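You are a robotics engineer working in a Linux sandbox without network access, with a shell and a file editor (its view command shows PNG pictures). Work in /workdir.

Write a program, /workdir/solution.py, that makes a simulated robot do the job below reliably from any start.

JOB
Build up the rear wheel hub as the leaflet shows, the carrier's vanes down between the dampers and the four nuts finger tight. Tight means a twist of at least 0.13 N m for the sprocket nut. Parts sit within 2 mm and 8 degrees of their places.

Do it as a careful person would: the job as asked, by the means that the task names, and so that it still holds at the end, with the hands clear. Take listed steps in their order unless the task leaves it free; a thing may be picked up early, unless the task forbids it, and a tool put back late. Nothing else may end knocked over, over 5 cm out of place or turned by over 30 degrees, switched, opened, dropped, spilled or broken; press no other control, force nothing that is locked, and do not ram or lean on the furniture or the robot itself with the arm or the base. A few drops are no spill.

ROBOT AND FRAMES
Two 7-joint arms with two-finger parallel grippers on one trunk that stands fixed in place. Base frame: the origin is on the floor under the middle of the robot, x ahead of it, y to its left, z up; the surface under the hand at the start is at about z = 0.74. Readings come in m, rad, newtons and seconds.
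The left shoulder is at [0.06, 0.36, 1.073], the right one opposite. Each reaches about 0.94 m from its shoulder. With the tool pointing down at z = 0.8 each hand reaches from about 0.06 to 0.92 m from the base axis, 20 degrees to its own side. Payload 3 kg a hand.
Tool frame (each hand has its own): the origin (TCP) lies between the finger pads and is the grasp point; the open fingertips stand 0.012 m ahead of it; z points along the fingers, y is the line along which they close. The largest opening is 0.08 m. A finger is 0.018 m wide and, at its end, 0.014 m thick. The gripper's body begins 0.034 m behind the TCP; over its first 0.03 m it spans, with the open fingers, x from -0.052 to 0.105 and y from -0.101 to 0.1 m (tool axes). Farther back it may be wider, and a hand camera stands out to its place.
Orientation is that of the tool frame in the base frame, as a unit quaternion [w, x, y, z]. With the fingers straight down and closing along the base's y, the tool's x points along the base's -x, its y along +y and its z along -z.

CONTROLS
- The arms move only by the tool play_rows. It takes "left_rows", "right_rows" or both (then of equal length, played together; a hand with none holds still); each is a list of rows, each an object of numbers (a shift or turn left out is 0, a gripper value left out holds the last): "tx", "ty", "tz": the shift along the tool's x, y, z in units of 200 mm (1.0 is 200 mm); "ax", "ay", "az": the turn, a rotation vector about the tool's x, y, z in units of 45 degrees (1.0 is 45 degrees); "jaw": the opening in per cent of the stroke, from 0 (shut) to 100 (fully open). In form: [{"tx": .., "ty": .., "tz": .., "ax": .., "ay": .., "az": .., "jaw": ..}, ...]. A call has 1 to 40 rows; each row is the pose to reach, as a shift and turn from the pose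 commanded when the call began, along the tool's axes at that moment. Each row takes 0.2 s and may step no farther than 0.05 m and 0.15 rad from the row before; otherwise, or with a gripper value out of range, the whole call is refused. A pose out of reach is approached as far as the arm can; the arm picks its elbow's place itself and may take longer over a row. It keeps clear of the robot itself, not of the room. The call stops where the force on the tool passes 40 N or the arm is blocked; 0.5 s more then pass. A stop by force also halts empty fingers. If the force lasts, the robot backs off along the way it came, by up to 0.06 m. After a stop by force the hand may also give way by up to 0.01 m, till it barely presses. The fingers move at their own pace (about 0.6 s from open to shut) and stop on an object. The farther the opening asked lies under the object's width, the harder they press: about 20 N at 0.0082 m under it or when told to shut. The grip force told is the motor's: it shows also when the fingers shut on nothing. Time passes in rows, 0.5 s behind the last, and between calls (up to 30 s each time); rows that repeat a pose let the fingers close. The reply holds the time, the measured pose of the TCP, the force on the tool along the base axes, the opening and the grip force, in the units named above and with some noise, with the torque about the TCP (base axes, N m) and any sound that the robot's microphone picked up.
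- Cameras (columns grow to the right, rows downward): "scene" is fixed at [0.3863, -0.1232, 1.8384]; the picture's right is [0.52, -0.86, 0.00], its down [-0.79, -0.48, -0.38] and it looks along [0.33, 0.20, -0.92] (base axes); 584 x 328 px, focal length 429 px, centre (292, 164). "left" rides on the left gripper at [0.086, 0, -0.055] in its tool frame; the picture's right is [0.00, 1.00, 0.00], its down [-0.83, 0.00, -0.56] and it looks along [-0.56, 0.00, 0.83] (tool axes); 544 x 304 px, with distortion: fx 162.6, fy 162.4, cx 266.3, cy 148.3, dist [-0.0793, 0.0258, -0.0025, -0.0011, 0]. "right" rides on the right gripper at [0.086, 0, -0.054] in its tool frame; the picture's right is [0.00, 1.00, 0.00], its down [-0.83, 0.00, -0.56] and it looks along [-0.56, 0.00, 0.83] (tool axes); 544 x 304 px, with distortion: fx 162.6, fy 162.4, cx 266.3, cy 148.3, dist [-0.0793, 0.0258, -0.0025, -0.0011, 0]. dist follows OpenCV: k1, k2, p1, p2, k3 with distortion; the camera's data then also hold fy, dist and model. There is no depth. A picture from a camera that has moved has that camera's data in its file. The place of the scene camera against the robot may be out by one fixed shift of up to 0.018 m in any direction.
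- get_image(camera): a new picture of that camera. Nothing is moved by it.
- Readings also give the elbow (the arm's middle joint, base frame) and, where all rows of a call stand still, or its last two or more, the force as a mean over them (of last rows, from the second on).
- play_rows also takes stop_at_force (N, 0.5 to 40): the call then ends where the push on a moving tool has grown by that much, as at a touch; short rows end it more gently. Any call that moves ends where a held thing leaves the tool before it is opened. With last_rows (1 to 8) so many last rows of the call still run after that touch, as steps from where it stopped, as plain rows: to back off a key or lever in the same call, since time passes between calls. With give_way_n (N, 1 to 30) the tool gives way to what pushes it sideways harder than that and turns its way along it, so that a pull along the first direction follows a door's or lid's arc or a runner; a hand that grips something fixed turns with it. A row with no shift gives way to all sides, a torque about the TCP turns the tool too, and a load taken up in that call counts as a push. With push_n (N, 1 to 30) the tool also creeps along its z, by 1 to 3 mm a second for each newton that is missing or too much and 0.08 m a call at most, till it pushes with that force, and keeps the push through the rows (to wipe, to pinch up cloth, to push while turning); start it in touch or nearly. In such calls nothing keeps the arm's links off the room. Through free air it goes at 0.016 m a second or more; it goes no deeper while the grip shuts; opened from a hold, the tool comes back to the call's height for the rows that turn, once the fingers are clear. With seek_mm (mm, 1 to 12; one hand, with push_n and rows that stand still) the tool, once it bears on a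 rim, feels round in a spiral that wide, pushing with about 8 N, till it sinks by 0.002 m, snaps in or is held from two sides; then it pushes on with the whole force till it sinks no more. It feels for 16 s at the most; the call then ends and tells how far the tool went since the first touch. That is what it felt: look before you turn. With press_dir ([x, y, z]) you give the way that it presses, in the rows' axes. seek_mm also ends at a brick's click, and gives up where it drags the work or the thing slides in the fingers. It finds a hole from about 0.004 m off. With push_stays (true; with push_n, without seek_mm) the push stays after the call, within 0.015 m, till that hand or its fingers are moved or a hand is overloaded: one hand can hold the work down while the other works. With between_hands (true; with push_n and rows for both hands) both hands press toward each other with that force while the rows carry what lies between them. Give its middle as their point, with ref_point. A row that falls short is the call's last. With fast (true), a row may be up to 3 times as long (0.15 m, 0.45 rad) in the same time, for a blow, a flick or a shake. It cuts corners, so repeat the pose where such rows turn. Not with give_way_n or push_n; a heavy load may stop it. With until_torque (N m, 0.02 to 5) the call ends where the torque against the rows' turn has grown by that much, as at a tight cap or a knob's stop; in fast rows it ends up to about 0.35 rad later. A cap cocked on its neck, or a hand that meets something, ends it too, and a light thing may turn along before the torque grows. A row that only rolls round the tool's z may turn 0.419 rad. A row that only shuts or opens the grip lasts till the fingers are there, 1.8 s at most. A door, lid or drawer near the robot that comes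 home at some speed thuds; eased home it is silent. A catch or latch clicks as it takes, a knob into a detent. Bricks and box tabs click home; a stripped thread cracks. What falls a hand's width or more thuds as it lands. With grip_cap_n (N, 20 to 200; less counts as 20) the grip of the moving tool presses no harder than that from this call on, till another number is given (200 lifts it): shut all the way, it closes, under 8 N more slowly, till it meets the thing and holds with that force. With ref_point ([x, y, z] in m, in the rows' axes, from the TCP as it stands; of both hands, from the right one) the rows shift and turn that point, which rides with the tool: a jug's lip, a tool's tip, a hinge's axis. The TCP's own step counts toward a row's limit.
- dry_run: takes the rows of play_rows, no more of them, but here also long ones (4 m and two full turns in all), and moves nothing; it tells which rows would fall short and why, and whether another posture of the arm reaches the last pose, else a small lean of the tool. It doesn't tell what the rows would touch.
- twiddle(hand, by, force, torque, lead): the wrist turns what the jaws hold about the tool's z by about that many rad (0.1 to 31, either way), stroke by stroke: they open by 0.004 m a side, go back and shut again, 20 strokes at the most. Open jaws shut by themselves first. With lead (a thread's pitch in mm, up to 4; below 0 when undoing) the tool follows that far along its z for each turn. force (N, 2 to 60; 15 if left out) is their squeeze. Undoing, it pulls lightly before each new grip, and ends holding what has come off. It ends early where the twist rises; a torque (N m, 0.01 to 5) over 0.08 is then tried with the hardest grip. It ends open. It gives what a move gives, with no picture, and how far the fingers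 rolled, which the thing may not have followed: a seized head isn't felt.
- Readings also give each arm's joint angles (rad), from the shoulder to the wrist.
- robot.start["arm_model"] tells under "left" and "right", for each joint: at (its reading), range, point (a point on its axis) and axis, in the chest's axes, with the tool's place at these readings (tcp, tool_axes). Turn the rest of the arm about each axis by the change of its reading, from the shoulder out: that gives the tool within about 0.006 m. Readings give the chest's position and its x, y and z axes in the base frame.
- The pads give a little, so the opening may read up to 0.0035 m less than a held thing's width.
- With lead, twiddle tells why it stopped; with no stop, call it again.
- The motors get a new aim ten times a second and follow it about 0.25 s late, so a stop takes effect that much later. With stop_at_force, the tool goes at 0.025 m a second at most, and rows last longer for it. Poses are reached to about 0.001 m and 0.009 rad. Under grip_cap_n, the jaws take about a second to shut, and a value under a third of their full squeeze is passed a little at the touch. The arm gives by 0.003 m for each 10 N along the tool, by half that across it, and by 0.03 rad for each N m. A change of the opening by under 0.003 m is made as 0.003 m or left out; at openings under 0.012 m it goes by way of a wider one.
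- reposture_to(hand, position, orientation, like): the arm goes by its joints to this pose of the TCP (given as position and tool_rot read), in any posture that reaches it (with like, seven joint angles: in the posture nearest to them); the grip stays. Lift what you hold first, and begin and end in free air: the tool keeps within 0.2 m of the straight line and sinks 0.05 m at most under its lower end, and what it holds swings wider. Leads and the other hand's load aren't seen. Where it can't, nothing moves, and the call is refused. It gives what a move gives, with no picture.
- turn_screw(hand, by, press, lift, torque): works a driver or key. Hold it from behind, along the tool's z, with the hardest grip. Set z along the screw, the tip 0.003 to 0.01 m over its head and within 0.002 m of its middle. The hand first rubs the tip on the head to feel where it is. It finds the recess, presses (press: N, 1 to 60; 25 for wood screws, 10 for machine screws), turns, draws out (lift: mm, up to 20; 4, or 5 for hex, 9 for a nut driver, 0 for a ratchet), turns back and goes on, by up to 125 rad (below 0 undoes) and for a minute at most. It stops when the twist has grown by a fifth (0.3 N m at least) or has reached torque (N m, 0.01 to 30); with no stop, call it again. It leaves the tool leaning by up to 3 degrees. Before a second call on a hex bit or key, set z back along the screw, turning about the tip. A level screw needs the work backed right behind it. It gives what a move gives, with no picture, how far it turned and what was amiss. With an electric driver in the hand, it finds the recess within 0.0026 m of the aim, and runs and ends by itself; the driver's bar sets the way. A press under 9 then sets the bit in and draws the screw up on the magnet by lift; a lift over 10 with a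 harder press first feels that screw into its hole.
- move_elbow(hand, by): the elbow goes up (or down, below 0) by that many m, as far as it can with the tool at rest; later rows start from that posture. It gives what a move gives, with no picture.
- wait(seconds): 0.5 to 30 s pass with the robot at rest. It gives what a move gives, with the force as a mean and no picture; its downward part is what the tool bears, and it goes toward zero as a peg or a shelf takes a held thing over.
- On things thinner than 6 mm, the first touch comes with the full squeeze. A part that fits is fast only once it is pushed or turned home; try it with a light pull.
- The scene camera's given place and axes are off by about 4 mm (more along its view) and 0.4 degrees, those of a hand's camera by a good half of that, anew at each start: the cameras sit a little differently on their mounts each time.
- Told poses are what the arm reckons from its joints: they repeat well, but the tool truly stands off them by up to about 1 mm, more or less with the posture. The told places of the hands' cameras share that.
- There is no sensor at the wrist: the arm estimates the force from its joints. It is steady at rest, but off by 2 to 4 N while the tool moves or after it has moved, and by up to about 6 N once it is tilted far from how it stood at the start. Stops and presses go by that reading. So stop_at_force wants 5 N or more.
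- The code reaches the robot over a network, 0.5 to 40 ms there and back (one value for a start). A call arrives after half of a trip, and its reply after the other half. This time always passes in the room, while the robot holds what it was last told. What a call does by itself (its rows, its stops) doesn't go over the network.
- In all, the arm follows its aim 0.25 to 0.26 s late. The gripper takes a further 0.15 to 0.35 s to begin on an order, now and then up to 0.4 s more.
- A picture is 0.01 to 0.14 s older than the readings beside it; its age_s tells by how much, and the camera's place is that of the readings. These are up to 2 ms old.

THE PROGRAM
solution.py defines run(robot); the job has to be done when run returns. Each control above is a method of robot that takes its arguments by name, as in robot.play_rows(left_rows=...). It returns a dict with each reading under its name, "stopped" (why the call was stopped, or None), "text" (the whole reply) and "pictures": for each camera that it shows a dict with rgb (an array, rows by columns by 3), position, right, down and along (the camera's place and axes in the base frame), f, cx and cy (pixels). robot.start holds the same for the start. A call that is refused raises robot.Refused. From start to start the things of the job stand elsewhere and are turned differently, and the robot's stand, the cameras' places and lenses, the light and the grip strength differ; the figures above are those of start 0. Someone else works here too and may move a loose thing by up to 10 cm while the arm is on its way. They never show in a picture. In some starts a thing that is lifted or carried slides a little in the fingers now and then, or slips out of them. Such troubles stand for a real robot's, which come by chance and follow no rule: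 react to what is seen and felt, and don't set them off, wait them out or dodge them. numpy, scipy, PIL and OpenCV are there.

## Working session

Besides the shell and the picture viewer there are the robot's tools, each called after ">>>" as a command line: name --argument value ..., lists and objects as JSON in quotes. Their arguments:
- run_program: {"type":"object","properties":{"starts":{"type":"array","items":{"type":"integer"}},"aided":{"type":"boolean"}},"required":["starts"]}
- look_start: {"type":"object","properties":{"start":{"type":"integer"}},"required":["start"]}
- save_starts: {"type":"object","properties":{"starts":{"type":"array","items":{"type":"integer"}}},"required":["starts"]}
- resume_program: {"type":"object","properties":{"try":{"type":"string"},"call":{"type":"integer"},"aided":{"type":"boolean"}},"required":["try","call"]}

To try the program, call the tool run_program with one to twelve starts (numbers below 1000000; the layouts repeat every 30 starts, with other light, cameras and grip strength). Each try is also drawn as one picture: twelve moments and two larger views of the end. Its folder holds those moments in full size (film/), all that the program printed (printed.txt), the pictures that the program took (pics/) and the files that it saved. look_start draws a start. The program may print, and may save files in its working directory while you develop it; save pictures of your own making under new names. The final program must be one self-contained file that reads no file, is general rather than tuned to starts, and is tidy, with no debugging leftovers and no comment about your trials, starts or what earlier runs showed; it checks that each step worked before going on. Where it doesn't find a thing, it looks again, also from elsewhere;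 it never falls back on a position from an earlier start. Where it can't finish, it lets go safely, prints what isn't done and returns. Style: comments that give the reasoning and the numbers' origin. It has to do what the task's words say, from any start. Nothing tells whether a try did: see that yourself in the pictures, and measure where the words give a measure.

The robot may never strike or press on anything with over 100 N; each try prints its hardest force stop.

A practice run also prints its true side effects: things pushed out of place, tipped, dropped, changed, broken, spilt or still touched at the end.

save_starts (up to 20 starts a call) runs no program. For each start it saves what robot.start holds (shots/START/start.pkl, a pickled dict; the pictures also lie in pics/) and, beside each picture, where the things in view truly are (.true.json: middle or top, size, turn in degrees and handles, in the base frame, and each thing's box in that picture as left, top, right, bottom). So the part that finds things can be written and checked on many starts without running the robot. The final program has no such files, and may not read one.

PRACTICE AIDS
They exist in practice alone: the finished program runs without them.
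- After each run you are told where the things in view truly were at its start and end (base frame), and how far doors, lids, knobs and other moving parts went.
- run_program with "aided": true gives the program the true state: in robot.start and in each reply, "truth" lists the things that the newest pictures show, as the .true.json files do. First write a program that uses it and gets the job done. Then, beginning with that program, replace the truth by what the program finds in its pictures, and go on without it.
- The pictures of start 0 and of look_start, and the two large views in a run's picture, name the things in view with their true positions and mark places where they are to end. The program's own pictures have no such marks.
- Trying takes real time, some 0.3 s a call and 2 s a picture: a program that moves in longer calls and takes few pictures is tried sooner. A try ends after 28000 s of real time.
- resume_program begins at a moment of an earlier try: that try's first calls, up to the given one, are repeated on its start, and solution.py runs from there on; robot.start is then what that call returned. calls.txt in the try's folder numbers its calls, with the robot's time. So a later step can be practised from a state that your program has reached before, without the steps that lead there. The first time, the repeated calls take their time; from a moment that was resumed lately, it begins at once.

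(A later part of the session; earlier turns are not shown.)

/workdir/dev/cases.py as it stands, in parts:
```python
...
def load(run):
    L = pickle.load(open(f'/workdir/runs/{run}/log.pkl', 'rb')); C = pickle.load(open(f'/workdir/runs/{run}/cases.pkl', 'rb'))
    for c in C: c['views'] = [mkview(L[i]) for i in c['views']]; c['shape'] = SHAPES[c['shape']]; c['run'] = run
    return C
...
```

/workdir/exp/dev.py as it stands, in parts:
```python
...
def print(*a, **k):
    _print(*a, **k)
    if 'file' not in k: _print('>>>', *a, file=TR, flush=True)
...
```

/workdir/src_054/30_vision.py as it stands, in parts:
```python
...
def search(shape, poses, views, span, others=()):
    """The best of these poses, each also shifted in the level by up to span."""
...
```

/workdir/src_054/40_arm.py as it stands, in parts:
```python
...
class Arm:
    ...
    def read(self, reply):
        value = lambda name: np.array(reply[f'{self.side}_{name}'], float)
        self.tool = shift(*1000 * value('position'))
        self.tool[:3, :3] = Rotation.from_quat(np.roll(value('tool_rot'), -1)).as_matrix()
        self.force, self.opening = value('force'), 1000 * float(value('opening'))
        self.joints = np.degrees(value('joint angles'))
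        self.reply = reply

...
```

>>> run_program --starts '[100,101,102,103,104,106,107,108,109,110,111,112]'

```text
start 100: the program ran to its end; ended at 1434 s after 846 calls; force stops 0; side effects: none; picture: runs/054_start100/film.png
truly, at the start (base frame, m): rear wheel hub middle [0.83, -0.03, 0.803], turned -84.0 degrees; wheel bearing middle [0.672, -0.369, 0.751], turned -138.0 degrees; rubber damper middle [0.648, 0.365, 0.756], turned -87.0 degrees; rubber damper middle [0.627, 0.279, 0.756], turned -6.0 degrees; rubber damper middle [0.627, 0.211, 0.756], turned 7.0 degrees; rubber damper middle [0.627, 0.143, 0.756], turned -2.0 degrees; rubber damper middle [0.695, 0.347, 0.756], turned 0.0 degrees; rubber damper middle [0.695, 0.279, 0.756], turned -6.0 degrees; rubber damper middle [0.695, 0.211, 0.756], turned 7.0 degrees; rubber damper middle [0.71, 0.129, 0.756], turned 134.0 degrees; sprocket carrier middle [0.656, -0.236, 0.767], turned -90.0 degrees; gold sprocket middle [0.786, -0.367, 0.767], turned -90.0 degrees; steel washer middle [0.825, 0.335, 0.753], turned -90.0 degrees; steel washer middle [0.825, 0.275, 0.753], turned -90.0 degrees; steel washer middle [0.825, 0.215, 0.753], turned -90.0 degrees; steel washer middle [0.825, 0.155, 0.753], turned -90.0 degrees
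truly, at the end (base frame, m): rear wheel hub middle [0.644, -0.032, 0.803], turned -84.0 degrees; rubber damper middle [0.604, -0.052, 0.804], turned -152.0 degrees; rubber damper middle [0.664, -0.071, 0.804], turned -62.0 degrees; rubber damper middle [0.632, -0.075, 0.804], turned -107.0 degrees; sprocket carrier middle [0.644, -0.032, 0.823], turned -86.0 degrees; gold sprocket middle [0.644, -0.032, 0.827], turned 4.0 degrees; steel washer middle [0.698, -0.028, 0.831], turned -117.0 degrees; steel washer middle [0.64, 0.022, 0.831], turned -129.0 degrees; steel washer middle [0.59, -0.035, 0.831], turned -116.0 degrees; steel washer middle [0.648, -0.085, 0.831], turned -108.0 degrees; blue axle collar middle [0.644, -0.032, 0.851], turned -79.0 degrees; sprocket nut middle [0.698, -0.028, 0.838], turned -105.0 degrees; sprocket nut middle [0.64, 0.022, 0.838], turned -74.0 degrees; sprocket nut middle [0.59, -0.036, 0.838], turned -102.0 degrees; sprocket nut middle [0.648, -0.086, 0.838], turned -74.0 degrees; beige sprocket tray middle [0.73, -0.31, 0.755], turned -90.0 degrees
Trying again to fit a bearing: stopped in row 11 (right hand): the held thing left the tool; the commanded pose is now the measured one
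Trying again to fit a sprocket: stopped in row 2 (right hand): the held thing left the tool; the commanded pose is now the measured one
The hub is built up and the nuts are tight.

start 101: the program ran to its end; ended at 1323 s after 801 calls; force stops 0; side effects: none; picture: runs/054_start101/film.png
truly, at the start (base frame, m): rear wheel hub middle [0.83, -0.048, 0.803], turned -88.0 degrees; wheel bearing middle [0.65, -0.36, 0.751], turned 57.0 degrees; rubber damper middle [0.658, 0.371, 0.756], turned -124.0 degrees; rubber damper middle [0.656, 0.292, 0.756], turned -35.0 degrees; rubber damper middle [0.651, 0.228, 0.756], turned -7.0 degrees; rubber damper middle [0.644, 0.14, 0.756], turned 84.0 degrees; rubber damper middle [0.712, 0.349, 0.756], turned -2.0 degrees; rubber damper middle [0.709, 0.281, 0.756], turned -8.0 degrees; rubber damper middle [0.707, 0.213, 0.756], turned 5.0 degrees; rubber damper middle [0.705, 0.145, 0.756], turned -4.0 degrees; sprocket carrier middle [0.656, -0.236, 0.767], turned -90.0 degrees; gold sprocket middle [0.786, -0.367, 0.767], turned -90.0 degrees; steel washer middle [0.841, 0.333, 0.753], turned -92.0 degrees; steel washer middle [0.839, 0.273, 0.753], turned -92.0 degrees; steel washer middle [0.837, 0.213, 0.753], turned -92.0 degrees; steel washer middle [0.835, 0.153, 0.753], turned -92.0 degrees
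truly, at the end (base frame, m): rear wheel hub middle [0.642, -0.05, 0.803], turned -89.0 degrees; rubber damper middle [0.602, -0.068, 0.804], turned -156.0 degrees; rubber damper middle [0.627, -0.092, 0.804], turned -111.0 degrees; rubber damper middle [0.66, -0.091, 0.804], turned -66.0 degrees; sprocket carrier middle [0.642, -0.05, 0.823], turned -90.0 degrees; gold sprocket middle [0.642, -0.049, 0.827], turned 0.0 degrees; steel washer middle [0.697, -0.05, 0.831], turned -123.0 degrees; steel washer middle [0.643, 0.004, 0.831], turned -122.0 degrees; steel washer middle [0.589, -0.05, 0.831], turned -101.0 degrees; steel washer middle [0.642, -0.104, 0.831], turned -114.0 degrees; blue axle collar middle [0.643, -0.05, 0.851], turned -84.0 degrees; sprocket nut middle [0.696, -0.05, 0.838], turned -114.0 degrees; sprocket nut middle [0.642, 0.004, 0.838], turned -83.0 degrees; sprocket nut middle [0.588, -0.05, 0.838], turned -112.0 degrees; sprocket nut middle [0.643, -0.104, 0.838], turned -82.0 degrees; beige sprocket tray middle [0.73, -0.31, 0.755], turned -90.0 degrees
Trying again to fit a damper: the grip on the damper is 36.3 wide
Trying again to fit a damper: the damper is not where it was
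The hub is built up and the nuts are tight.

start 102: the program ran to its end; ended at 1254 s after 772 calls; force stops 0; side effects: none; picture: runs/054_start102/film.png
truly, at the start (base frame, m): rear wheel hub middle [0.829, -0.054, 0.803], turned -85.0 degrees; wheel bearing middle [0.649, -0.418, 0.751], turned -132.0 degrees; rubber damper middle [0.622, 0.364, 0.756], turned 173.0 degrees; rubber damper middle [0.627, 0.279, 0.756], turned -6.0 degrees; rubber damper middle [0.639, 0.204, 0.756], turned -159.0 degrees; rubber damper middle [0.627, 0.143, 0.756], turned -2.0 degrees; rubber damper middle [0.712, 0.361, 0.756], turned 26.0 degrees; rubber damper middle [0.695, 0.279, 0.756], turned -6.0 degrees; rubber damper middle [0.695, 0.211, 0.756], turned 7.0 degrees; rubber damper middle [0.695, 0.143, 0.756], turned -2.0 degrees; sprocket carrier middle [0.656, -0.236, 0.767], turned -90.0 degrees; gold sprocket middle [0.786, -0.367, 0.767], turned -90.0 degrees; steel washer middle [0.825, 0.335, 0.753], turned -90.0 degrees; steel washer middle [0.825, 0.275, 0.753], turned -90.0 degrees; steel washer middle [0.825, 0.215, 0.753], turned -90.0 degrees; steel washer middle [0.825, 0.155, 0.753], turned -90.0 degrees
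truly, at the end (base frame, m): rear wheel hub middle [0.643, -0.059, 0.803], turned -86.0 degrees; rubber damper middle [0.662, -0.099, 0.804], turned -63.0 degrees; rubber damper middle [0.603, -0.078, 0.804], turned -153.0 degrees; rubber damper middle [0.629, -0.101, 0.804], turned -108.0 degrees; sprocket carrier middle [0.643, -0.059, 0.823], turned -87.0 degrees; gold sprocket middle [0.643, -0.059, 0.827], turned 3.0 degrees; steel washer middle [0.697, -0.056, 0.831], turned -118.0 degrees; steel washer middle [0.64, -0.005, 0.831], turned -117.0 degrees; steel washer middle [0.59, -0.062, 0.831], turned -109.0 degrees; steel washer middle [0.646, -0.113, 0.831], turned -112.0 degrees; blue axle collar middle [0.643, -0.059, 0.851], turned -81.0 degrees; sprocket nut middle [0.697, -0.056, 0.838], turned -108.0 degrees; sprocket nut middle [0.64, -0.005, 0.838], turned -77.0 degrees; sprocket nut middle [0.589, -0.062, 0.838], turned -106.0 degrees; sprocket nut middle [0.646, -0.113, 0.838], turned -79.0 degrees; beige sprocket tray middle [0.73, -0.31, 0.755], turned -90.0 degrees
Trying again to fit a damper: the damper is not where it was
The hub is built up and the nuts are tight.

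start 103: the program ran to its end; ended at 1263 s after 775 calls; force stops 0; side effects: none; picture: runs/054_start103/film.png
truly, at the start (base frame, m): rear wheel hub middle [0.829, -0.093, 0.803], turned -92.0 degrees; wheel bearing middle [0.655, -0.4, 0.751], turned 97.0 degrees; rubber damper middle [0.651, 0.295, 0.756], turned 1.0 degrees; rubber damper middle [0.652, 0.227, 0.756], turned -5.0 degrees; rubber damper middle [0.652, 0.159, 0.756], turned 8.0 degrees; rubber damper middle [0.653, 0.091, 0.756], turned -1.0 degrees; rubber damper middle [0.719, 0.296, 0.756], turned 1.0 degrees; rubber damper middle [0.72, 0.228, 0.756], turned -5.0 degrees; rubber damper middle [0.72, 0.16, 0.756], turned 8.0 degrees; rubber damper middle [0.719, 0.077, 0.756], turned -60.0 degrees; sprocket carrier middle [0.656, -0.286, 0.767], turned -90.0 degrees; gold sprocket middle [0.786, -0.417, 0.767], turned -90.0 degrees; steel washer middle [0.849, 0.285, 0.753], turned -89.0 degrees; steel washer middle [0.85, 0.225, 0.753], turned -89.0 degrees; steel washer middle [0.85, 0.165, 0.753], turned -89.0 degrees; steel washer middle [0.851, 0.105, 0.753], turned -89.0 degrees
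truly, at the end (base frame, m): rear wheel hub middle [0.64, -0.097, 0.803], turned -92.0 degrees; rubber damper middle [0.655, -0.139, 0.804], turned -70.0 degrees; rubber damper middle [0.598, -0.112, 0.804], turned -160.0 degrees; rubber damper middle [0.622, -0.138, 0.804], turned -115.0 degrees; sprocket carrier middle [0.64, -0.097, 0.823], turned -93.0 degrees; gold sprocket middle [0.641, -0.097, 0.827], turned -3.0 degrees; steel washer middle [0.694, -0.1, 0.831], turned -122.0 degrees; steel washer middle [0.643, -0.044, 0.831], turned -106.0 degrees; steel washer middle [0.586, -0.094, 0.831], turned -123.0 degrees; steel washer middle [0.637, -0.151, 0.831], turned -122.0 degrees; blue axle collar middle [0.64, -0.097, 0.851], turned -77.0 degrees; sprocket nut middle [0.694, -0.1, 0.838], turned -120.0 degrees; sprocket nut middle [0.643, -0.043, 0.838], turned -89.0 degrees; sprocket nut middle [0.586, -0.094, 0.838], turned -118.0 degrees; sprocket nut middle [0.637, -0.151, 0.838], turned -91.0 degrees; beige sprocket tray middle [0.73, -0.36, 0.755], turned -90.0 degrees
Trying again to fit a damper: the damper is not where it was
The hub is built up and the nuts are tight.

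start 104: the program ran to its end; ended at 1257 s after 778 calls; force stops 0; side effects: none; picture: runs/054_start104/film.png
truly, at the start (base frame, m): rear wheel hub middle [0.829, -0.04, 0.803], turned -91.0 degrees; wheel bearing middle [0.673, -0.39, 0.751], turned -140.0 degrees; rubber damper middle [0.627, 0.347, 0.756], turned 0.0 degrees; rubber damper middle [0.627, 0.279, 0.756], turned -6.0 degrees; rubber damper middle [0.627, 0.211, 0.756], turned 7.0 degrees; rubber damper middle [0.627, 0.143, 0.756], turned -2.0 degrees; rubber damper middle [0.695, 0.347, 0.756], turned 0.0 degrees; rubber damper middle [0.695, 0.279, 0.756], turned -6.0 degrees; rubber damper middle [0.694, 0.201, 0.756], turned -129.0 degrees; rubber damper middle [0.695, 0.143, 0.756], turned -2.0 degrees; sprocket carrier middle [0.656, -0.236, 0.767], turned -90.0 degrees; gold sprocket middle [0.786, -0.367, 0.767], turned -90.0 degrees; steel washer middle [0.825, 0.335, 0.753], turned -90.0 degrees; steel washer middle [0.825, 0.275, 0.753], turned -90.0 degrees; steel washer middle [0.825, 0.215, 0.753], turned -90.0 degrees; steel washer middle [0.825, 0.155, 0.753], turned -90.0 degrees
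truly, at the end (base frame, m): rear wheel hub middle [0.642, -0.045, 0.803], turned -91.0 degrees; rubber damper middle [0.624, -0.086, 0.804], turned -114.0 degrees; rubber damper middle [0.658, -0.087, 0.804], turned -69.0 degrees; rubber damper middle [0.6, -0.061, 0.804], turned -159.0 degrees; sprocket carrier middle [0.642, -0.045, 0.823], turned -92.0 degrees; gold sprocket middle [0.643, -0.045, 0.827], turned -2.0 degrees; steel washer middle [0.697, -0.047, 0.831], turned -122.0 degrees; steel washer middle [0.644, 0.008, 0.831], turned -122.0 degrees; steel washer middle [0.589, -0.043, 0.831], turned -99.0 degrees; steel washer middle [0.64, -0.099, 0.831], turned -114.0 degrees; blue axle collar middle [0.642, -0.045, 0.851], turned -86.0 degrees; sprocket nut middle [0.696, -0.047, 0.838], turned -115.0 degrees; sprocket nut middle [0.644, 0.009, 0.838], turned -86.0 degrees; sprocket nut middle [0.588, -0.043, 0.838], turned -114.0 degrees; sprocket nut middle [0.64, -0.099, 0.838], turned -85.0 degrees; beige sprocket tray middle [0.73, -0.31, 0.755], turned -90.0 degrees
The hub is built up and the nuts are tight.

start 106: the program ran to its end; ended at 1288 s after 771 calls; force stops 0; side effects: none; picture: runs/054_start106/film.png
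truly, at the start (base frame, m): rear wheel hub middle [0.832, -0.077, 0.803], turned -97.0 degrees; wheel bearing middle [0.64, -0.44, 0.751], turned -90.0 degrees; rubber damper middle [0.618, 0.305, 0.756], turned -2.0 degrees; rubber damper middle [0.638, 0.217, 0.756], turned -3.0 degrees; rubber damper middle [0.642, 0.149, 0.756], turned 10.0 degrees; rubber damper middle [0.646, 0.082, 0.756], turned 1.0 degrees; rubber damper middle [0.702, 0.289, 0.756], turned 3.0 degrees; rubber damper middle [0.706, 0.221, 0.756], turned -3.0 degrees; rubber damper middle [0.71, 0.153, 0.756], turned 10.0 degrees; rubber damper middle [0.714, 0.086, 0.756], turned 1.0 degrees; sprocket carrier middle [0.656, -0.286, 0.767], turned -90.0 degrees; gold sprocket middle [0.786, -0.417, 0.767], turned -90.0 degrees; steel washer middle [0.832, 0.285, 0.753], turned -87.0 degrees; steel washer middle [0.836, 0.225, 0.753], turned -87.0 degrees; steel washer middle [0.839, 0.165, 0.753], turned -87.0 degrees; steel washer middle [0.843, 0.105, 0.753], turned -87.0 degrees
truly, at the end (base frame, m): rear wheel hub middle [0.642, -0.08, 0.803], turned -97.0 degrees; rubber damper middle [0.653, -0.124, 0.804], turned -74.0 degrees; rubber damper middle [0.621, -0.12, 0.804], turned -119.0 degrees; sprocket carrier middle [0.642, -0.081, 0.823], turned -98.0 degrees; gold sprocket middle [0.642, -0.081, 0.827], turned -8.0 degrees; steel washer middle [0.695, -0.087, 0.831], turned -125.0 degrees; steel washer middle [0.649, -0.027, 0.831], turned -105.0 degrees; steel washer middle [0.589, -0.074, 0.831], turned -114.0 degrees; steel washer middle [0.634, -0.134, 0.831], turned -105.0 degrees; blue axle collar middle [0.642, -0.08, 0.851], turned -81.0 degrees; sprocket nut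 middle [0.695, -0.088, 0.838], turned -123.0 degrees; sprocket nut middle [0.588, -0.073, 0.838], turned -121.0 degrees; sprocket nut middle [0.634, -0.134, 0.838], turned -95.0 degrees; sprocket nut middle [0.649, -0.027, 0.838], turned 44.0 degrees; beige sprocket tray middle [0.73, -0.36, 0.755], turned -90.0 degrees; green damper tray middle [0.738, 0.189, 0.747], turned -87.0 degrees
The hub is built up and the nuts are tight.

start 107: the program ran to its end; ended at 1245 s after 772 calls; force stops 0; side effects: none; picture: runs/054_start107/film.png
truly, at the start (base frame, m): rear wheel hub middle [0.83, -0.02, 0.803], turned -94.0 degrees; wheel bearing middle [0.669, -0.395, 0.751], turned 14.0 degrees; rubber damper middle [0.643, 0.362, 0.756], turned -122.0 degrees; rubber damper middle [0.627, 0.279, 0.756], turned -6.0 degrees; rubber damper middle [0.627, 0.211, 0.756], turned 7.0 degrees; rubber damper middle [0.643, 0.126, 0.756], turned 130.0 degrees; rubber damper middle [0.695, 0.347, 0.756], turned 0.0 degrees; rubber damper middle [0.695, 0.279, 0.756], turned -6.0 degrees; rubber damper middle [0.677, 0.218, 0.756], turned 14.0 degrees; rubber damper middle [0.695, 0.143, 0.756], turned -2.0 degrees; sprocket carrier middle [0.656, -0.236, 0.767], turned -90.0 degrees; gold sprocket middle [0.786, -0.367, 0.767], turned -90.0 degrees; steel washer middle [0.825, 0.335, 0.753], turned -90.0 degrees; steel washer middle [0.825, 0.275, 0.753], turned -90.0 degrees; steel washer middle [0.825, 0.215, 0.753], turned -90.0 degrees; steel washer middle [0.825, 0.155, 0.753], turned -90.0 degrees
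truly, at the end (base frame, m): rear wheel hub middle [0.64, -0.023, 0.803], turned -94.0 degrees; rubber damper middle [0.627, 0.019, 0.804], turned 108.0 degrees; rubber damper middle [0.654, -0.066, 0.804], turned -72.0 degrees; rubber damper middle [0.598, -0.036, 0.804], turned -162.0 degrees; rubber damper middle [0.621, -0.063, 0.804], turned -117.0 degrees; rubber damper middle [0.6, -0.003, 0.804], turned 153.0 degrees; sprocket carrier middle [0.64, -0.023, 0.823], turned -93.0 degrees; gold sprocket middle [0.641, -0.022, 0.827], turned -3.0 degrees; steel washer middle [0.695, -0.026, 0.831], turned -123.0 degrees; steel washer middle [0.644, 0.031, 0.831], turned -122.0 degrees; steel washer middle [0.587, -0.02, 0.831], turned -89.0 degrees; steel washer middle [0.637, -0.077, 0.831], turned -100.0 degrees; blue axle collar middle [0.641, -0.023, 0.851], turned -98.0 degrees; sprocket nut middle [0.643, 0.031, 0.838], turned -91.0 degrees; sprocket nut middle [0.586, -0.02, 0.838], turned -119.0 degrees; sprocket nut middle [0.637, -0.077, 0.838], turned -91.0 degrees
The hub is built up and the nuts are tight.

start 108: the program ran to its end; ended at 1323 s after 813 calls; force stops 0; side effects: none; picture: runs/054_start108/film.png
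truly, at the start (base frame, m): rear wheel hub middle [0.841, -0.033, 0.803], turned -90.0 degrees; wheel bearing middle [0.641, -0.347, 0.751], turned 57.0 degrees; rubber damper middle [0.641, 0.352, 0.756], turned -3.0 degrees; rubber damper middle [0.638, 0.284, 0.756], turned -9.0 degrees; rubber damper middle [0.635, 0.216, 0.756], turned 4.0 degrees; rubber damper middle [0.632, 0.149, 0.756], turned -5.0 degrees; rubber damper middle [0.709, 0.349, 0.756], turned -3.0 degrees; rubber damper middle [0.706, 0.281, 0.756], turned -9.0 degrees; rubber damper middle [0.703, 0.213, 0.756], turned 4.0 degrees; rubber damper middle [0.7, 0.145, 0.756], turned -5.0 degrees; sprocket carrier middle [0.656, -0.236, 0.767], turned -90.0 degrees; gold sprocket middle [0.786, -0.367, 0.767], turned -90.0 degrees; steel washer middle [0.838, 0.331, 0.753], turned -93.0 degrees; steel washer middle [0.835, 0.271, 0.753], turned -93.0 degrees; steel washer middle [0.833, 0.211, 0.753], turned -93.0 degrees; steel washer middle [0.83, 0.152, 0.753], turned -93.0 degrees
truly, at the end (base frame, m): rear wheel hub middle [0.643, -0.036, 0.803], turned -91.0 degrees; rubber damper middle [0.659, -0.077, 0.804], turned -68.0 degrees; rubber damper middle [0.601, -0.052, 0.804], turned -158.0 degrees; rubber damper middle [0.626, -0.077, 0.804], turned -113.0 degrees; sprocket carrier middle [0.643, -0.035, 0.823], turned -91.0 degrees; gold sprocket middle [0.644, -0.035, 0.827], turned -2.0 degrees; steel washer middle [0.697, -0.037, 0.831], turned -125.0 degrees; steel washer middle [0.644, 0.018, 0.831], turned -125.0 degrees; steel washer middle [0.589, -0.034, 0.831], turned -89.0 degrees; steel washer middle [0.641, -0.089, 0.831], turned -110.0 degrees; blue axle collar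 middle [0.643, -0.036, 0.851], turned -76.0 degrees; sprocket nut middle [0.697, -0.037, 0.838], turned -115.0 degrees; sprocket nut middle [0.644, 0.018, 0.838], turned -85.0 degrees; sprocket nut middle [0.589, -0.034, 0.838], turned -112.0 degrees; sprocket nut middle [0.642, -0.089, 0.838], turned -85.0 degrees; beige sprocket tray middle [0.73, -0.31, 0.755], turned -90.0 degrees
Trying again to fit a washer: the washer is not where it was
Trying again to fit a nut: stopped in row 2 (left hand): the held thing left the tool; the commanded pose is now the measured one
The hub is built up and the nuts are tight.

start 109: the program ran to its end; ended at 1319 s after 808 calls; force stops 0; side effects: none; picture: runs/054_start109/film.png
truly, at the start (base frame, m): rear wheel hub middle [0.83, 0.02, 0.803], turned -90.0 degrees; wheel bearing middle [0.675, -0.346, 0.751], turned 49.0 degrees; rubber damper middle [0.625, 0.384, 0.756], turned -116.0 degrees; rubber damper middle [0.627, 0.329, 0.756], turned -6.0 degrees; rubber damper middle [0.627, 0.261, 0.756], turned 7.0 degrees; rubber damper middle [0.627, 0.193, 0.756], turned -2.0 degrees; rubber damper middle [0.703, 0.394, 0.756], turned 170.0 degrees; rubber damper middle [0.711, 0.337, 0.756], turned 122.0 degrees; rubber damper middle [0.695, 0.261, 0.756], turned 7.0 degrees; rubber damper middle [0.695, 0.193, 0.756], turned -2.0 degrees; sprocket carrier middle [0.656, -0.186, 0.767], turned -90.0 degrees; gold sprocket middle [0.786, -0.317, 0.767], turned -90.0 degrees; steel washer middle [0.825, 0.385, 0.753], turned -90.0 degrees; steel washer middle [0.825, 0.325, 0.753], turned -90.0 degrees; steel washer middle [0.825, 0.265, 0.753], turned -90.0 degrees; steel washer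 middle [0.825, 0.205, 0.753], turned -90.0 degrees
truly, at the end (base frame, m): rear wheel hub middle [0.644, 0.022, 0.803], turned -90.0 degrees; rubber damper middle [0.661, -0.019, 0.804], turned -67.0 degrees; rubber damper middle [0.628, -0.019, 0.804], turned -112.0 degrees; rubber damper middle [0.603, 0.006, 0.804], turned -157.0 degrees; sprocket carrier middle [0.644, 0.022, 0.823], turned -91.0 degrees; gold sprocket middle [0.645, 0.023, 0.827], turned -91.0 degrees; steel washer middle [0.698, 0.022, 0.831], turned -121.0 degrees; steel washer middle [0.645, 0.077, 0.831], turned -121.0 degrees; steel washer middle [0.59, 0.024, 0.831], turned -122.0 degrees; steel washer middle [0.643, -0.031, 0.831], turned -88.0 degrees; blue axle collar middle [0.644, 0.023, 0.851], turned -130.0 degrees; sprocket nut middle [0.645, 0.076, 0.838], turned -81.0 degrees; sprocket nut middle [0.59, 0.023, 0.838], turned -108.0 degrees; sprocket nut middle [0.643, -0.032, 0.838], turned -79.0 degrees; sprocket nut middle [0.698, 0.022, 0.838], turned -110.0 degrees; green damper tray middle [0.725, 0.295, 0.747], turned -90.0 degrees
Trying again to fit a damper: the damper does not go in
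The hub is built up and the nuts are tight.

start 110: the program ran to its end; ended at 1756 s after 943 calls; force stops 0; side effects: none; picture: runs/054_start110/film.png
truly, at the start (base frame, m): rear wheel hub middle [0.839, -0.103, 0.803], turned -94.0 degrees; wheel bearing middle [0.632, -0.533, 0.751], turned -93.0 degrees; rubber damper middle [0.627, 0.247, 0.756], turned 0.0 degrees; rubber damper middle [0.627, 0.179, 0.756], turned -6.0 degrees; rubber damper middle [0.627, 0.111, 0.756], turned 7.0 degrees; rubber damper middle [0.627, 0.043, 0.756], turned -2.0 degrees; rubber damper middle [0.695, 0.247, 0.756], turned 0.0 degrees; rubber damper middle [0.695, 0.179, 0.756], turned -6.0 degrees; rubber damper middle [0.695, 0.111, 0.756], turned 7.0 degrees; rubber damper middle [0.695, 0.043, 0.756], turned -2.0 degrees; sprocket carrier middle [0.656, -0.336, 0.767], turned -90.0 degrees; gold sprocket middle [0.786, -0.467, 0.767], turned -90.0 degrees; steel washer middle [0.825, 0.235, 0.753], turned -90.0 degrees; steel washer middle [0.825, 0.175, 0.753], turned -90.0 degrees; steel washer middle [0.825, 0.115, 0.753], turned -90.0 degrees; steel washer middle [0.825, 0.055, 0.753], turned -90.0 degrees
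truly, at the end (base frame, m): rear wheel hub middle [0.642, -0.107, 0.803], turned -94.0 degrees; rubber damper middle [0.655, -0.15, 0.804], turned -72.0 degrees; rubber damper middle [0.622, -0.147, 0.804], turned -117.0 degrees; sprocket carrier middle [0.642, -0.108, 0.823], turned -95.0 degrees; gold sprocket middle [0.642, -0.107, 0.827], turned -6.0 degrees; steel washer middle [0.696, -0.113, 0.831], turned -111.0 degrees; steel washer middle [0.647, -0.054, 0.831], turned -112.0 degrees; steel washer middle [0.589, -0.102, 0.831], turned -95.0 degrees; steel washer middle [0.637, -0.161, 0.831], turned -122.0 degrees; blue axle collar middle [0.642, -0.107, 0.851], turned -68.0 degrees; sprocket nut middle [0.588, -0.102, 0.838], turned -117.0 degrees; sprocket nut middle [0.647, -0.054, 0.838], turned -89.0 degrees; sprocket nut middle [0.637, -0.161, 0.838], turned -89.0 degrees; sprocket nut middle [0.696, -0.113, 0.838], turned -120.0 degrees; beige sprocket tray middle [0.73, -0.41, 0.755], turned -90.0 degrees; green damper tray middle [0.725, 0.145, 0.747], turned -90.0 degrees
Trying again to fit a bearing: stopped in row 9 (right hand): the held thing left the tool; the commanded pose is now the measured one
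Trying again to fit a bearing: stopped in row 1 (right hand): the held thing left the tool; the commanded pose is now the measured one
The hub is built up and the nuts are tight.

start 111: the program ran to its end; ended at 1258 s after 763 calls; force stops 0; side effects: none; picture: runs/054_start111/film.png
truly, at the start (base frame, m): rear wheel hub middle [0.838, -0.005, 0.803], turned -85.0 degrees; wheel bearing middle [0.644, -0.343, 0.751], turned -116.0 degrees; rubber damper middle [0.619, 0.351, 0.756], turned 51.0 degrees; rubber damper middle [0.63, 0.29, 0.756], turned -6.0 degrees; rubber damper middle [0.627, 0.211, 0.756], turned 7.0 degrees; rubber damper middle [0.627, 0.143, 0.756], turned -2.0 degrees; rubber damper middle [0.683, 0.344, 0.756], turned -19.0 degrees; rubber damper middle [0.695, 0.279, 0.756], turned -6.0 degrees; rubber damper middle [0.695, 0.211, 0.756], turned 7.0 degrees; rubber damper middle [0.695, 0.143, 0.756], turned -2.0 degrees; sprocket carrier middle [0.656, -0.236, 0.767], turned -90.0 degrees; gold sprocket middle [0.786, -0.367, 0.767], turned -90.0 degrees; steel washer middle [0.825, 0.335, 0.753], turned -90.0 degrees; steel washer middle [0.825, 0.275, 0.753], turned -90.0 degrees; steel washer middle [0.825, 0.215, 0.753], turned -90.0 degrees; steel washer middle [0.825, 0.155, 0.753], turned -90.0 degrees
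truly, at the end (base frame, m): rear wheel hub middle [0.644, -0.009, 0.803], turned -86.0 degrees; rubber damper middle [0.63, -0.051, 0.804], turned -108.0 degrees; rubber damper middle [0.604, -0.028, 0.804], turned -153.0 degrees; rubber damper middle [0.663, -0.049, 0.804], turned -63.0 degrees; sprocket carrier middle [0.644, -0.008, 0.823], turned -87.0 degrees; gold sprocket middle [0.643, -0.008, 0.827], turned 3.0 degrees; steel washer middle [0.697, -0.005, 0.831], turned -118.0 degrees; steel washer middle [0.641, 0.046, 0.831], turned -117.0 degrees; steel washer middle [0.59, -0.011, 0.831], turned -113.0 degrees; steel washer middle [0.646, -0.062, 0.831], turned -112.0 degrees; blue axle collar middle [0.644, -0.008, 0.851], turned -72.0 degrees; sprocket nut middle [0.641, 0.045, 0.838], turned -80.0 degrees; sprocket nut middle [0.59, -0.011, 0.838], turned -109.0 degrees; sprocket nut middle [0.646, -0.062, 0.838], turned -81.0 degrees; sprocket nut middle [0.697, -0.006, 0.838], turned -109.0 degrees; beige sprocket tray middle [0.73, -0.31, 0.755], turned -90.0 degrees
Trying again to fit a damper: the damper is not where it was
The hub is built up and the nuts are tight.

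start 112: the program ran to its end; ended at 1338 s after 810 calls; force stops 0; side effects: none; picture: runs/054_start112/film.png
truly, at the start (base frame, m): rear wheel hub middle [0.827, -0.126, 0.803], turned -86.0 degrees; wheel bearing middle [0.616, -0.465, 0.751], turned 43.0 degrees; rubber damper middle [0.652, 0.251, 0.756], turned -1.0 degrees; rubber damper middle [0.651, 0.183, 0.756], turned -7.0 degrees; rubber damper middle [0.649, 0.115, 0.756], turned 6.0 degrees; rubber damper middle [0.647, 0.047, 0.756], turned -3.0 degrees; rubber damper middle [0.737, 0.241, 0.756], turned -138.0 degrees; rubber damper middle [0.74, 0.175, 0.756], turned -156.0 degrees; rubber damper middle [0.717, 0.113, 0.756], turned 6.0 degrees; rubber damper middle [0.715, 0.045, 0.756], turned -3.0 degrees; sprocket carrier middle [0.656, -0.336, 0.767], turned -90.0 degrees; gold sprocket middle [0.786, -0.467, 0.767], turned -90.0 degrees; steel washer middle [0.85, 0.234, 0.753], turned -91.0 degrees; steel washer middle [0.848, 0.174, 0.753], turned -91.0 degrees; steel washer middle [0.847, 0.114, 0.753], turned -91.0 degrees; steel washer middle [0.845, 0.054, 0.753], turned -91.0 degrees
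truly, at the end (base frame, m): rear wheel hub middle [0.644, -0.111, 0.803], turned -87.0 degrees; rubber damper middle [0.63, -0.154, 0.804], turned -109.0 degrees; rubber damper middle [0.663, -0.152, 0.804], turned -64.0 degrees; rubber damper middle [0.604, -0.13, 0.804], turned -154.0 degrees; sprocket carrier middle [0.644, -0.111, 0.823], turned -88.0 degrees; gold sprocket middle [0.645, -0.111, 0.827], turned 2.0 degrees; steel washer middle [0.698, -0.109, 0.831], turned -112.0 degrees; steel washer middle [0.643, -0.057, 0.831], turned -109.0 degrees; steel washer middle [0.59, -0.112, 0.831], turned -121.0 degrees; steel washer middle [0.646, -0.165, 0.831], turned -112.0 degrees; blue axle collar middle [0.645, -0.111, 0.851], turned -77.0 degrees; sprocket nut middle [0.698, -0.109, 0.838], turned -47.0 degrees; sprocket nut middle [0.643, -0.057, 0.838], turned 103.0 degrees; sprocket nut middle [0.59, -0.113, 0.838], turned 75.0 degrees; sprocket nut middle [0.646, -0.165, 0.838], turned -136.0 degrees; beige sprocket tray middle [0.73, -0.41, 0.755], turned -90.0 degrees
Trying again to fit a nut: stopped in row 4 (left hand): the held thing left the tool; the commanded pose is now the measured one
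The hub is built up and the nuts are tight.
```

```bash
cd /workdir && ls runs/054_start107 runs/054_start107/film && ls runs/054_start107/pics | tail -5 && tail -5 runs/054_start107/calls.txt | cut -c1-300; cat runs/054_start107/printed.txt; md5sum solution.py runs/054_start107/solution.py
```

```text
runs/054_start107:
calls.txt
film
film.png
pics
printed.txt
solution.py

runs/054_start107/film:
00_0s.png
01_48s.png
02_93s.png
03_152s.png
04_226s.png
05_320s.png
06_403s.png
07_556s.png
08_764s.png
09_942s.png
10_1100s.png
11_1245s.png
807_right.png
811_right.json
811_right.png
814_right.json
814_right.png
768 1236.5 s play_rows
769 1238.8 s play_rows
770 1240.1 s play_rows
771 1240.8 s play_rows
772 1244.9 s play_rows
The hub is built up and the nuts are tight.
1a386d913e68d6a41835260a9c687e59  solution.py
1a386d913e68d6a41835260a9c687e59  runs/054_start107/solution.py
```

View /workdir/runs/054_start107/film.png

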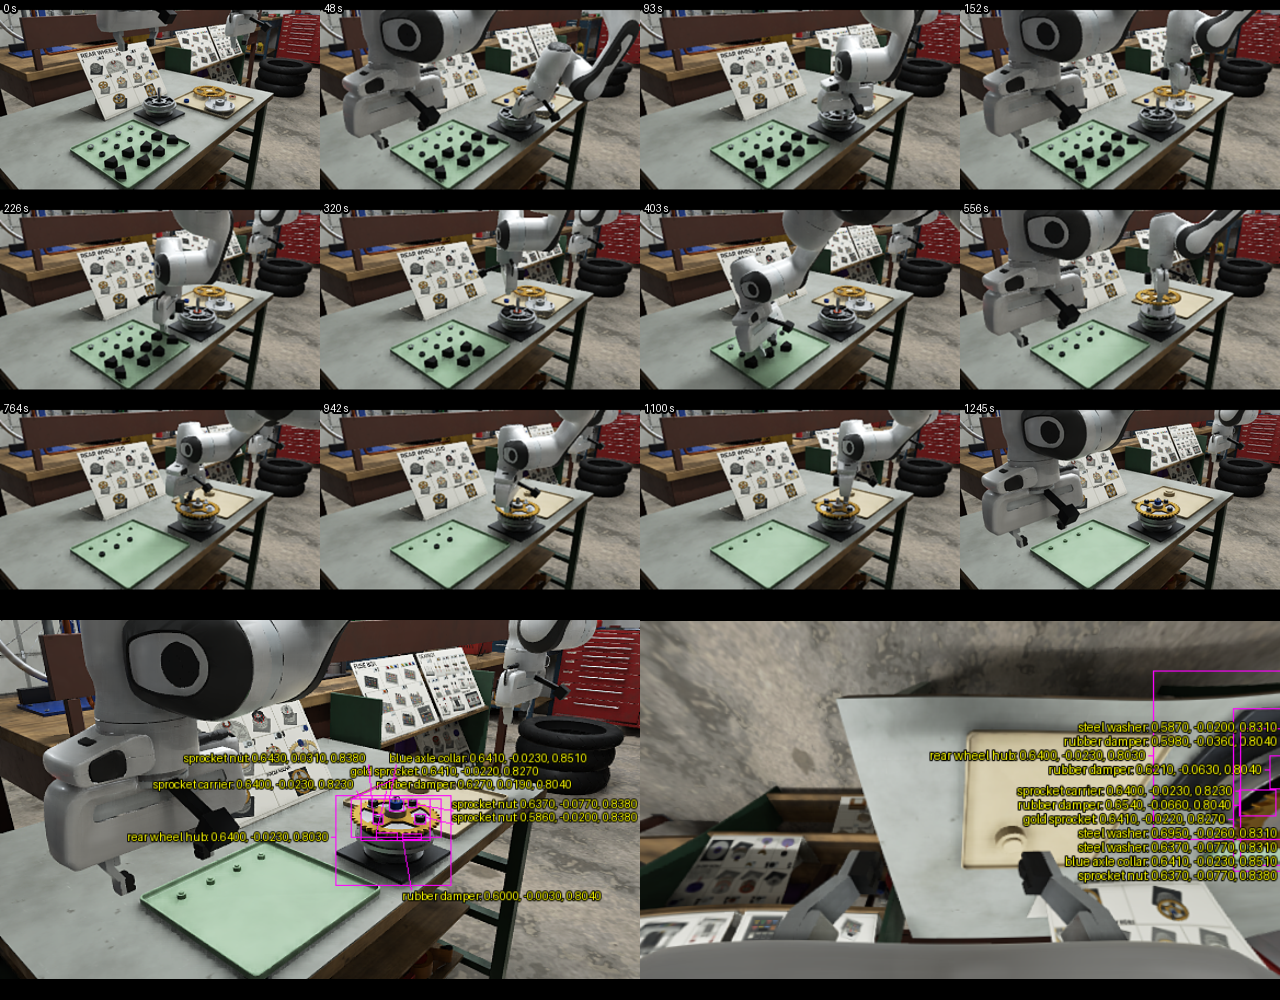

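```bash
cd /workdir && cat > dev/endsheet.py <<'EOF'
import glob, json, sys, numpy as np, cv2, re
hubs={100:(644,-32),101:(642,-50),102:(643,-59),103:(640,-97),104:(642,-45),106:(642,-80),107:(640,-23),108:(643,-36),109:(644,22),110:(642,-107),111:(644,-9),112:(644,-111)}
def flat(png, c, z, half=95, px=300):
    j=json.load(open(png[:-4]+'.json')); im=cv2.imread(png)
    s=np.linspace(-half,half,px)
    P=np.stack(np.broadcast_arrays(c[0]-s[:,None], c[1]-s[None,:], z),-1)/1000
    d=P-np.array(j['position']); x=d@np.array(j['right']); y=d@np.array(j['down']); w=d@np.array(j['along'])
    x/=w;y/=w; k1,k2,p1,p2,k3=j['dist']; r2=np.minimum(x*x+y*y,6); g=1+r2*(k1+r2*(k2+r2*k3))
    u=j['cx']+j['f']*(x*g+2*p1*x*y+p2*(r2+2*x*x)); v=j['cy']+j['fy']*(y*g+p1*(r2+2*y*y)+2*p2*x*y)
    return cv2.remap(im,np.float32(u),np.float32(v),cv2.INTER_CUBIC), j
A=[];B=[]
for s,c in hubs.items():
    pics=sorted(glob.glob(f'runs/054_start{s}/pics/*_left.png')+glob.glob(f'runs/054_start{s}/pics/*_right.png'), key=lambda p:int(re.search(r'(\d+)_\w+\.png',p).group(1)))
    # pictures from right over the hub with an empty hand
    over=[]
    for p in pics:
        j=json.load(open(p[:-4]+'.json')); pos=np.array(j['position'])*1000
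        if abs(np.hypot(pos[0]-c[0],pos[1]-c[1])-86)<6 and 950<pos[2]<965: over.append(p)
    best=None
    for p in over:
        im,_=flat(p,c,807); g=im.astype(float).mean(-1); yy,xx=np.mgrid[:300,:300]; r=np.hypot(yy-150,xx-150)*190/300
        dark=(g[(r>34)&(r<54)]<0.45*np.median(g[(r>59)&(r<65)])).mean()
        if best is None or dark>best[0]: best=(dark,p,im)
    im=best[2].copy(); cv2.putText(im,str(s),(4,18),0,0.6,(0,255,255),2); A.append(im)
    im,_=flat(pics[-1],c,838); cv2.putText(im,str(s),(4,18),0,0.6,(0,255,255),2); B.append(im)
    print(s,best[1][-14:],pics[-1][-14:])
for n,L in (('a',A),('b',B)): cv2.imwrite(f'tmp/{n}.png',np.vstack([np.hstack(L[i:i+4]) for i in (0,4,8)]))
EOF
python dev/endsheet.py
```

```text
100 s/040_left.png /890_right.png
101 s/313_left.png /847_right.png
102 /296_right.png /815_right.png
103 s/179_left.png /820_right.png
104 s/040_left.png /824_right.png
106 /289_right.png /814_right.png
107 /303_right.png /814_right.png
108 s/040_left.png /859_right.png
109 s/214_left.png /855_right.png
110 /482_right.png /991_right.png
111 s/185_left.png /808_right.png
112 /066_right.png /855_right.png
```

```bash
cd /workdir && python - <<'EOF'
s=open('dev/endsheet.py').read()
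s=s.replace("""        dark=(g[(r>34)&(r<54)]<0.45*np.median(g[(r>59)&(r<65)])).mean()
        if best is None or dark>best[0]: best=(dark,p,im)""","""        f=im.astype(float); red=((f[...,2]>1.6*f[...,1]+5)&(f[...,2]>1.6*f[...,0])&(r<25)).sum()
        if best is None or red>150: best=(red,p,im)""").replace("950<pos[2]<965","940<pos[2]<975")
open('dev/endsheet.py','w').write(s)
EOF
python dev/endsheet.py
```

```text
100 /350_right.png /890_right.png
101 /340_right.png /847_right.png
102 /296_right.png /815_right.png
103 /298_right.png /820_right.png
104 /306_right.png /824_right.png
106 /289_right.png /814_right.png
107 /303_right.png /814_right.png
108 /304_right.png /859_right.png
109 /331_right.png /855_right.png
110 /482_right.png /991_right.png
111 /301_right.png /808_right.png
112 /307_right.png /855_right.png
```

View /workdir/tmp/a.png

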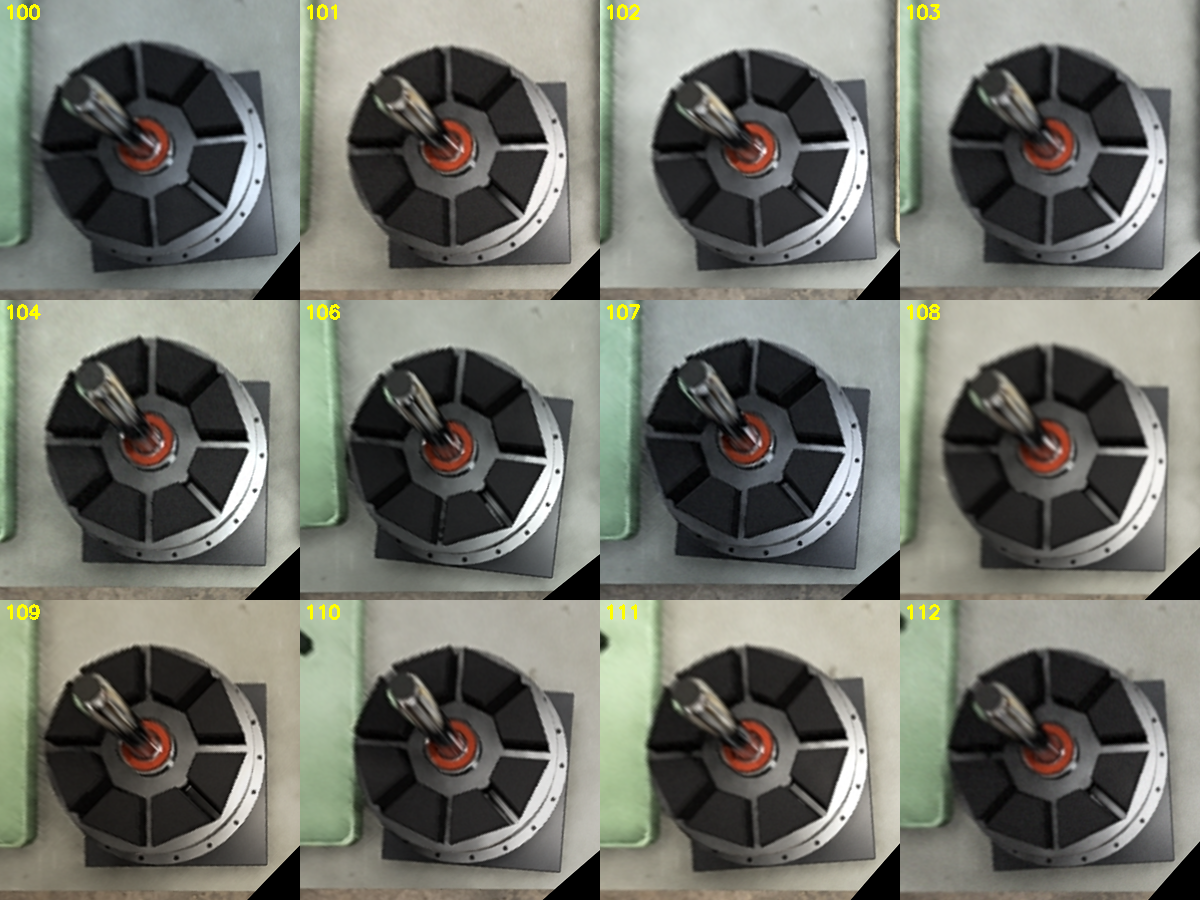

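View /workdir/tmp/b.png

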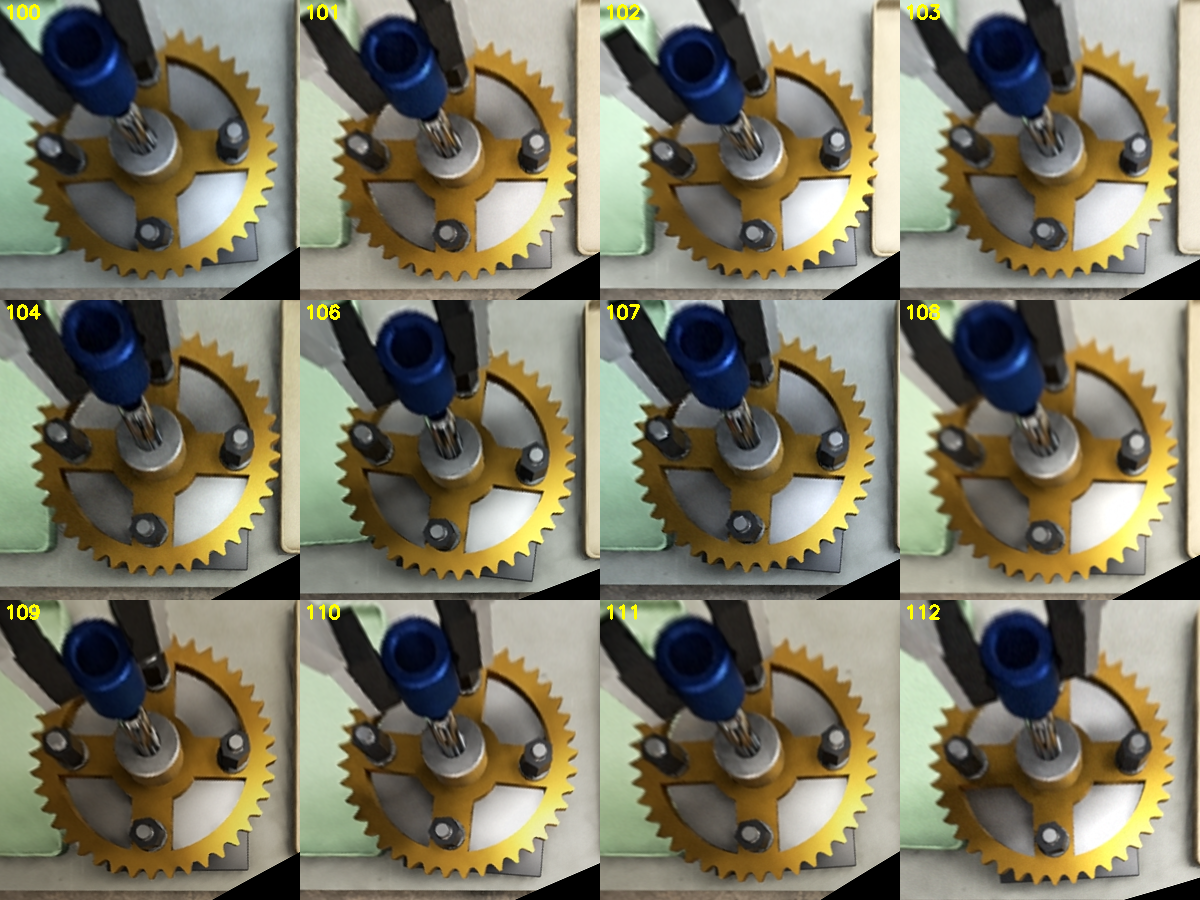

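```bash
cd /workdir && python - <<'EOF'
import cv2, numpy as np
im=cv2.imread('runs/054_start107/film/11_1245s.png'); h,w=im.shape[:2]; print(w,h)
c=im[int(h*0.44):int(h*0.76), int(w*0.5):int(w*0.74)]
cv2.imwrite('tmp/end107.png', cv2.resize(c,None,fx=6,fy=6,interpolation=cv2.INTER_CUBIC))
EOF
grep -c "left the tool" runs/054_start*/printed.txt; md5sum solution.py
```

```text
640 400
runs/054_start100/printed.txt:2
runs/054_start101/printed.txt:0
runs/054_start102/printed.txt:0
runs/054_start103/printed.txt:0
runs/054_start104/printed.txt:0
runs/054_start106/printed.txt:0
runs/054_start107/printed.txt:0
runs/054_start108/printed.txt:1
runs/054_start109/printed.txt:0
runs/054_start110/printed.txt:2
runs/054_start111/printed.txt:0
runs/054_start112/printed.txt:1
1a386d913e68d6a41835260a9c687e59  solution.py
```

View /workdir/tmp/end107.png

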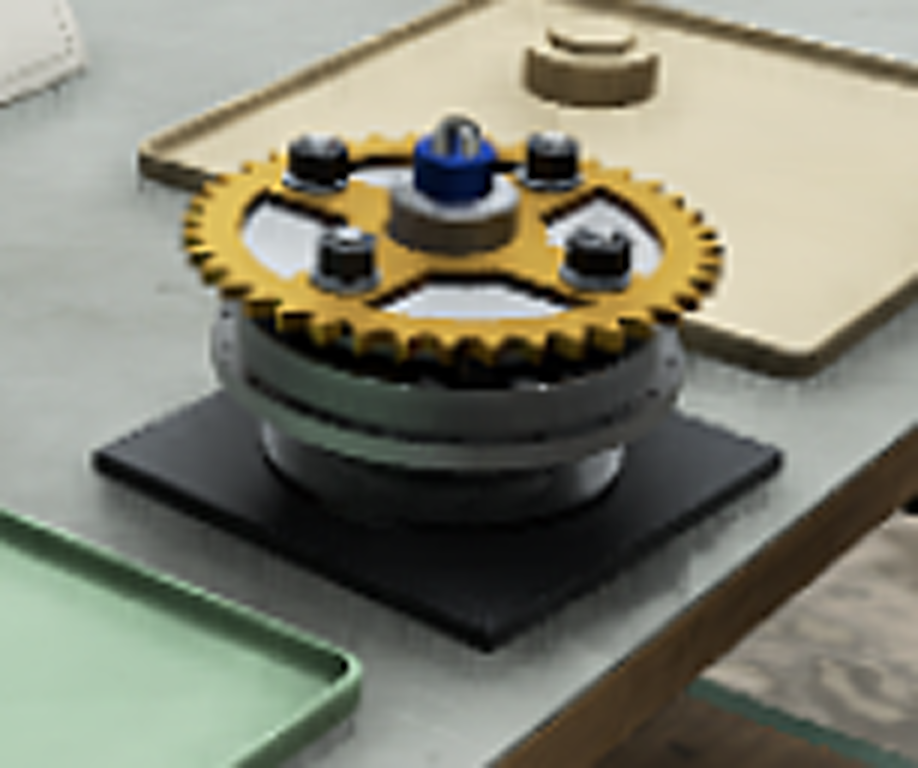

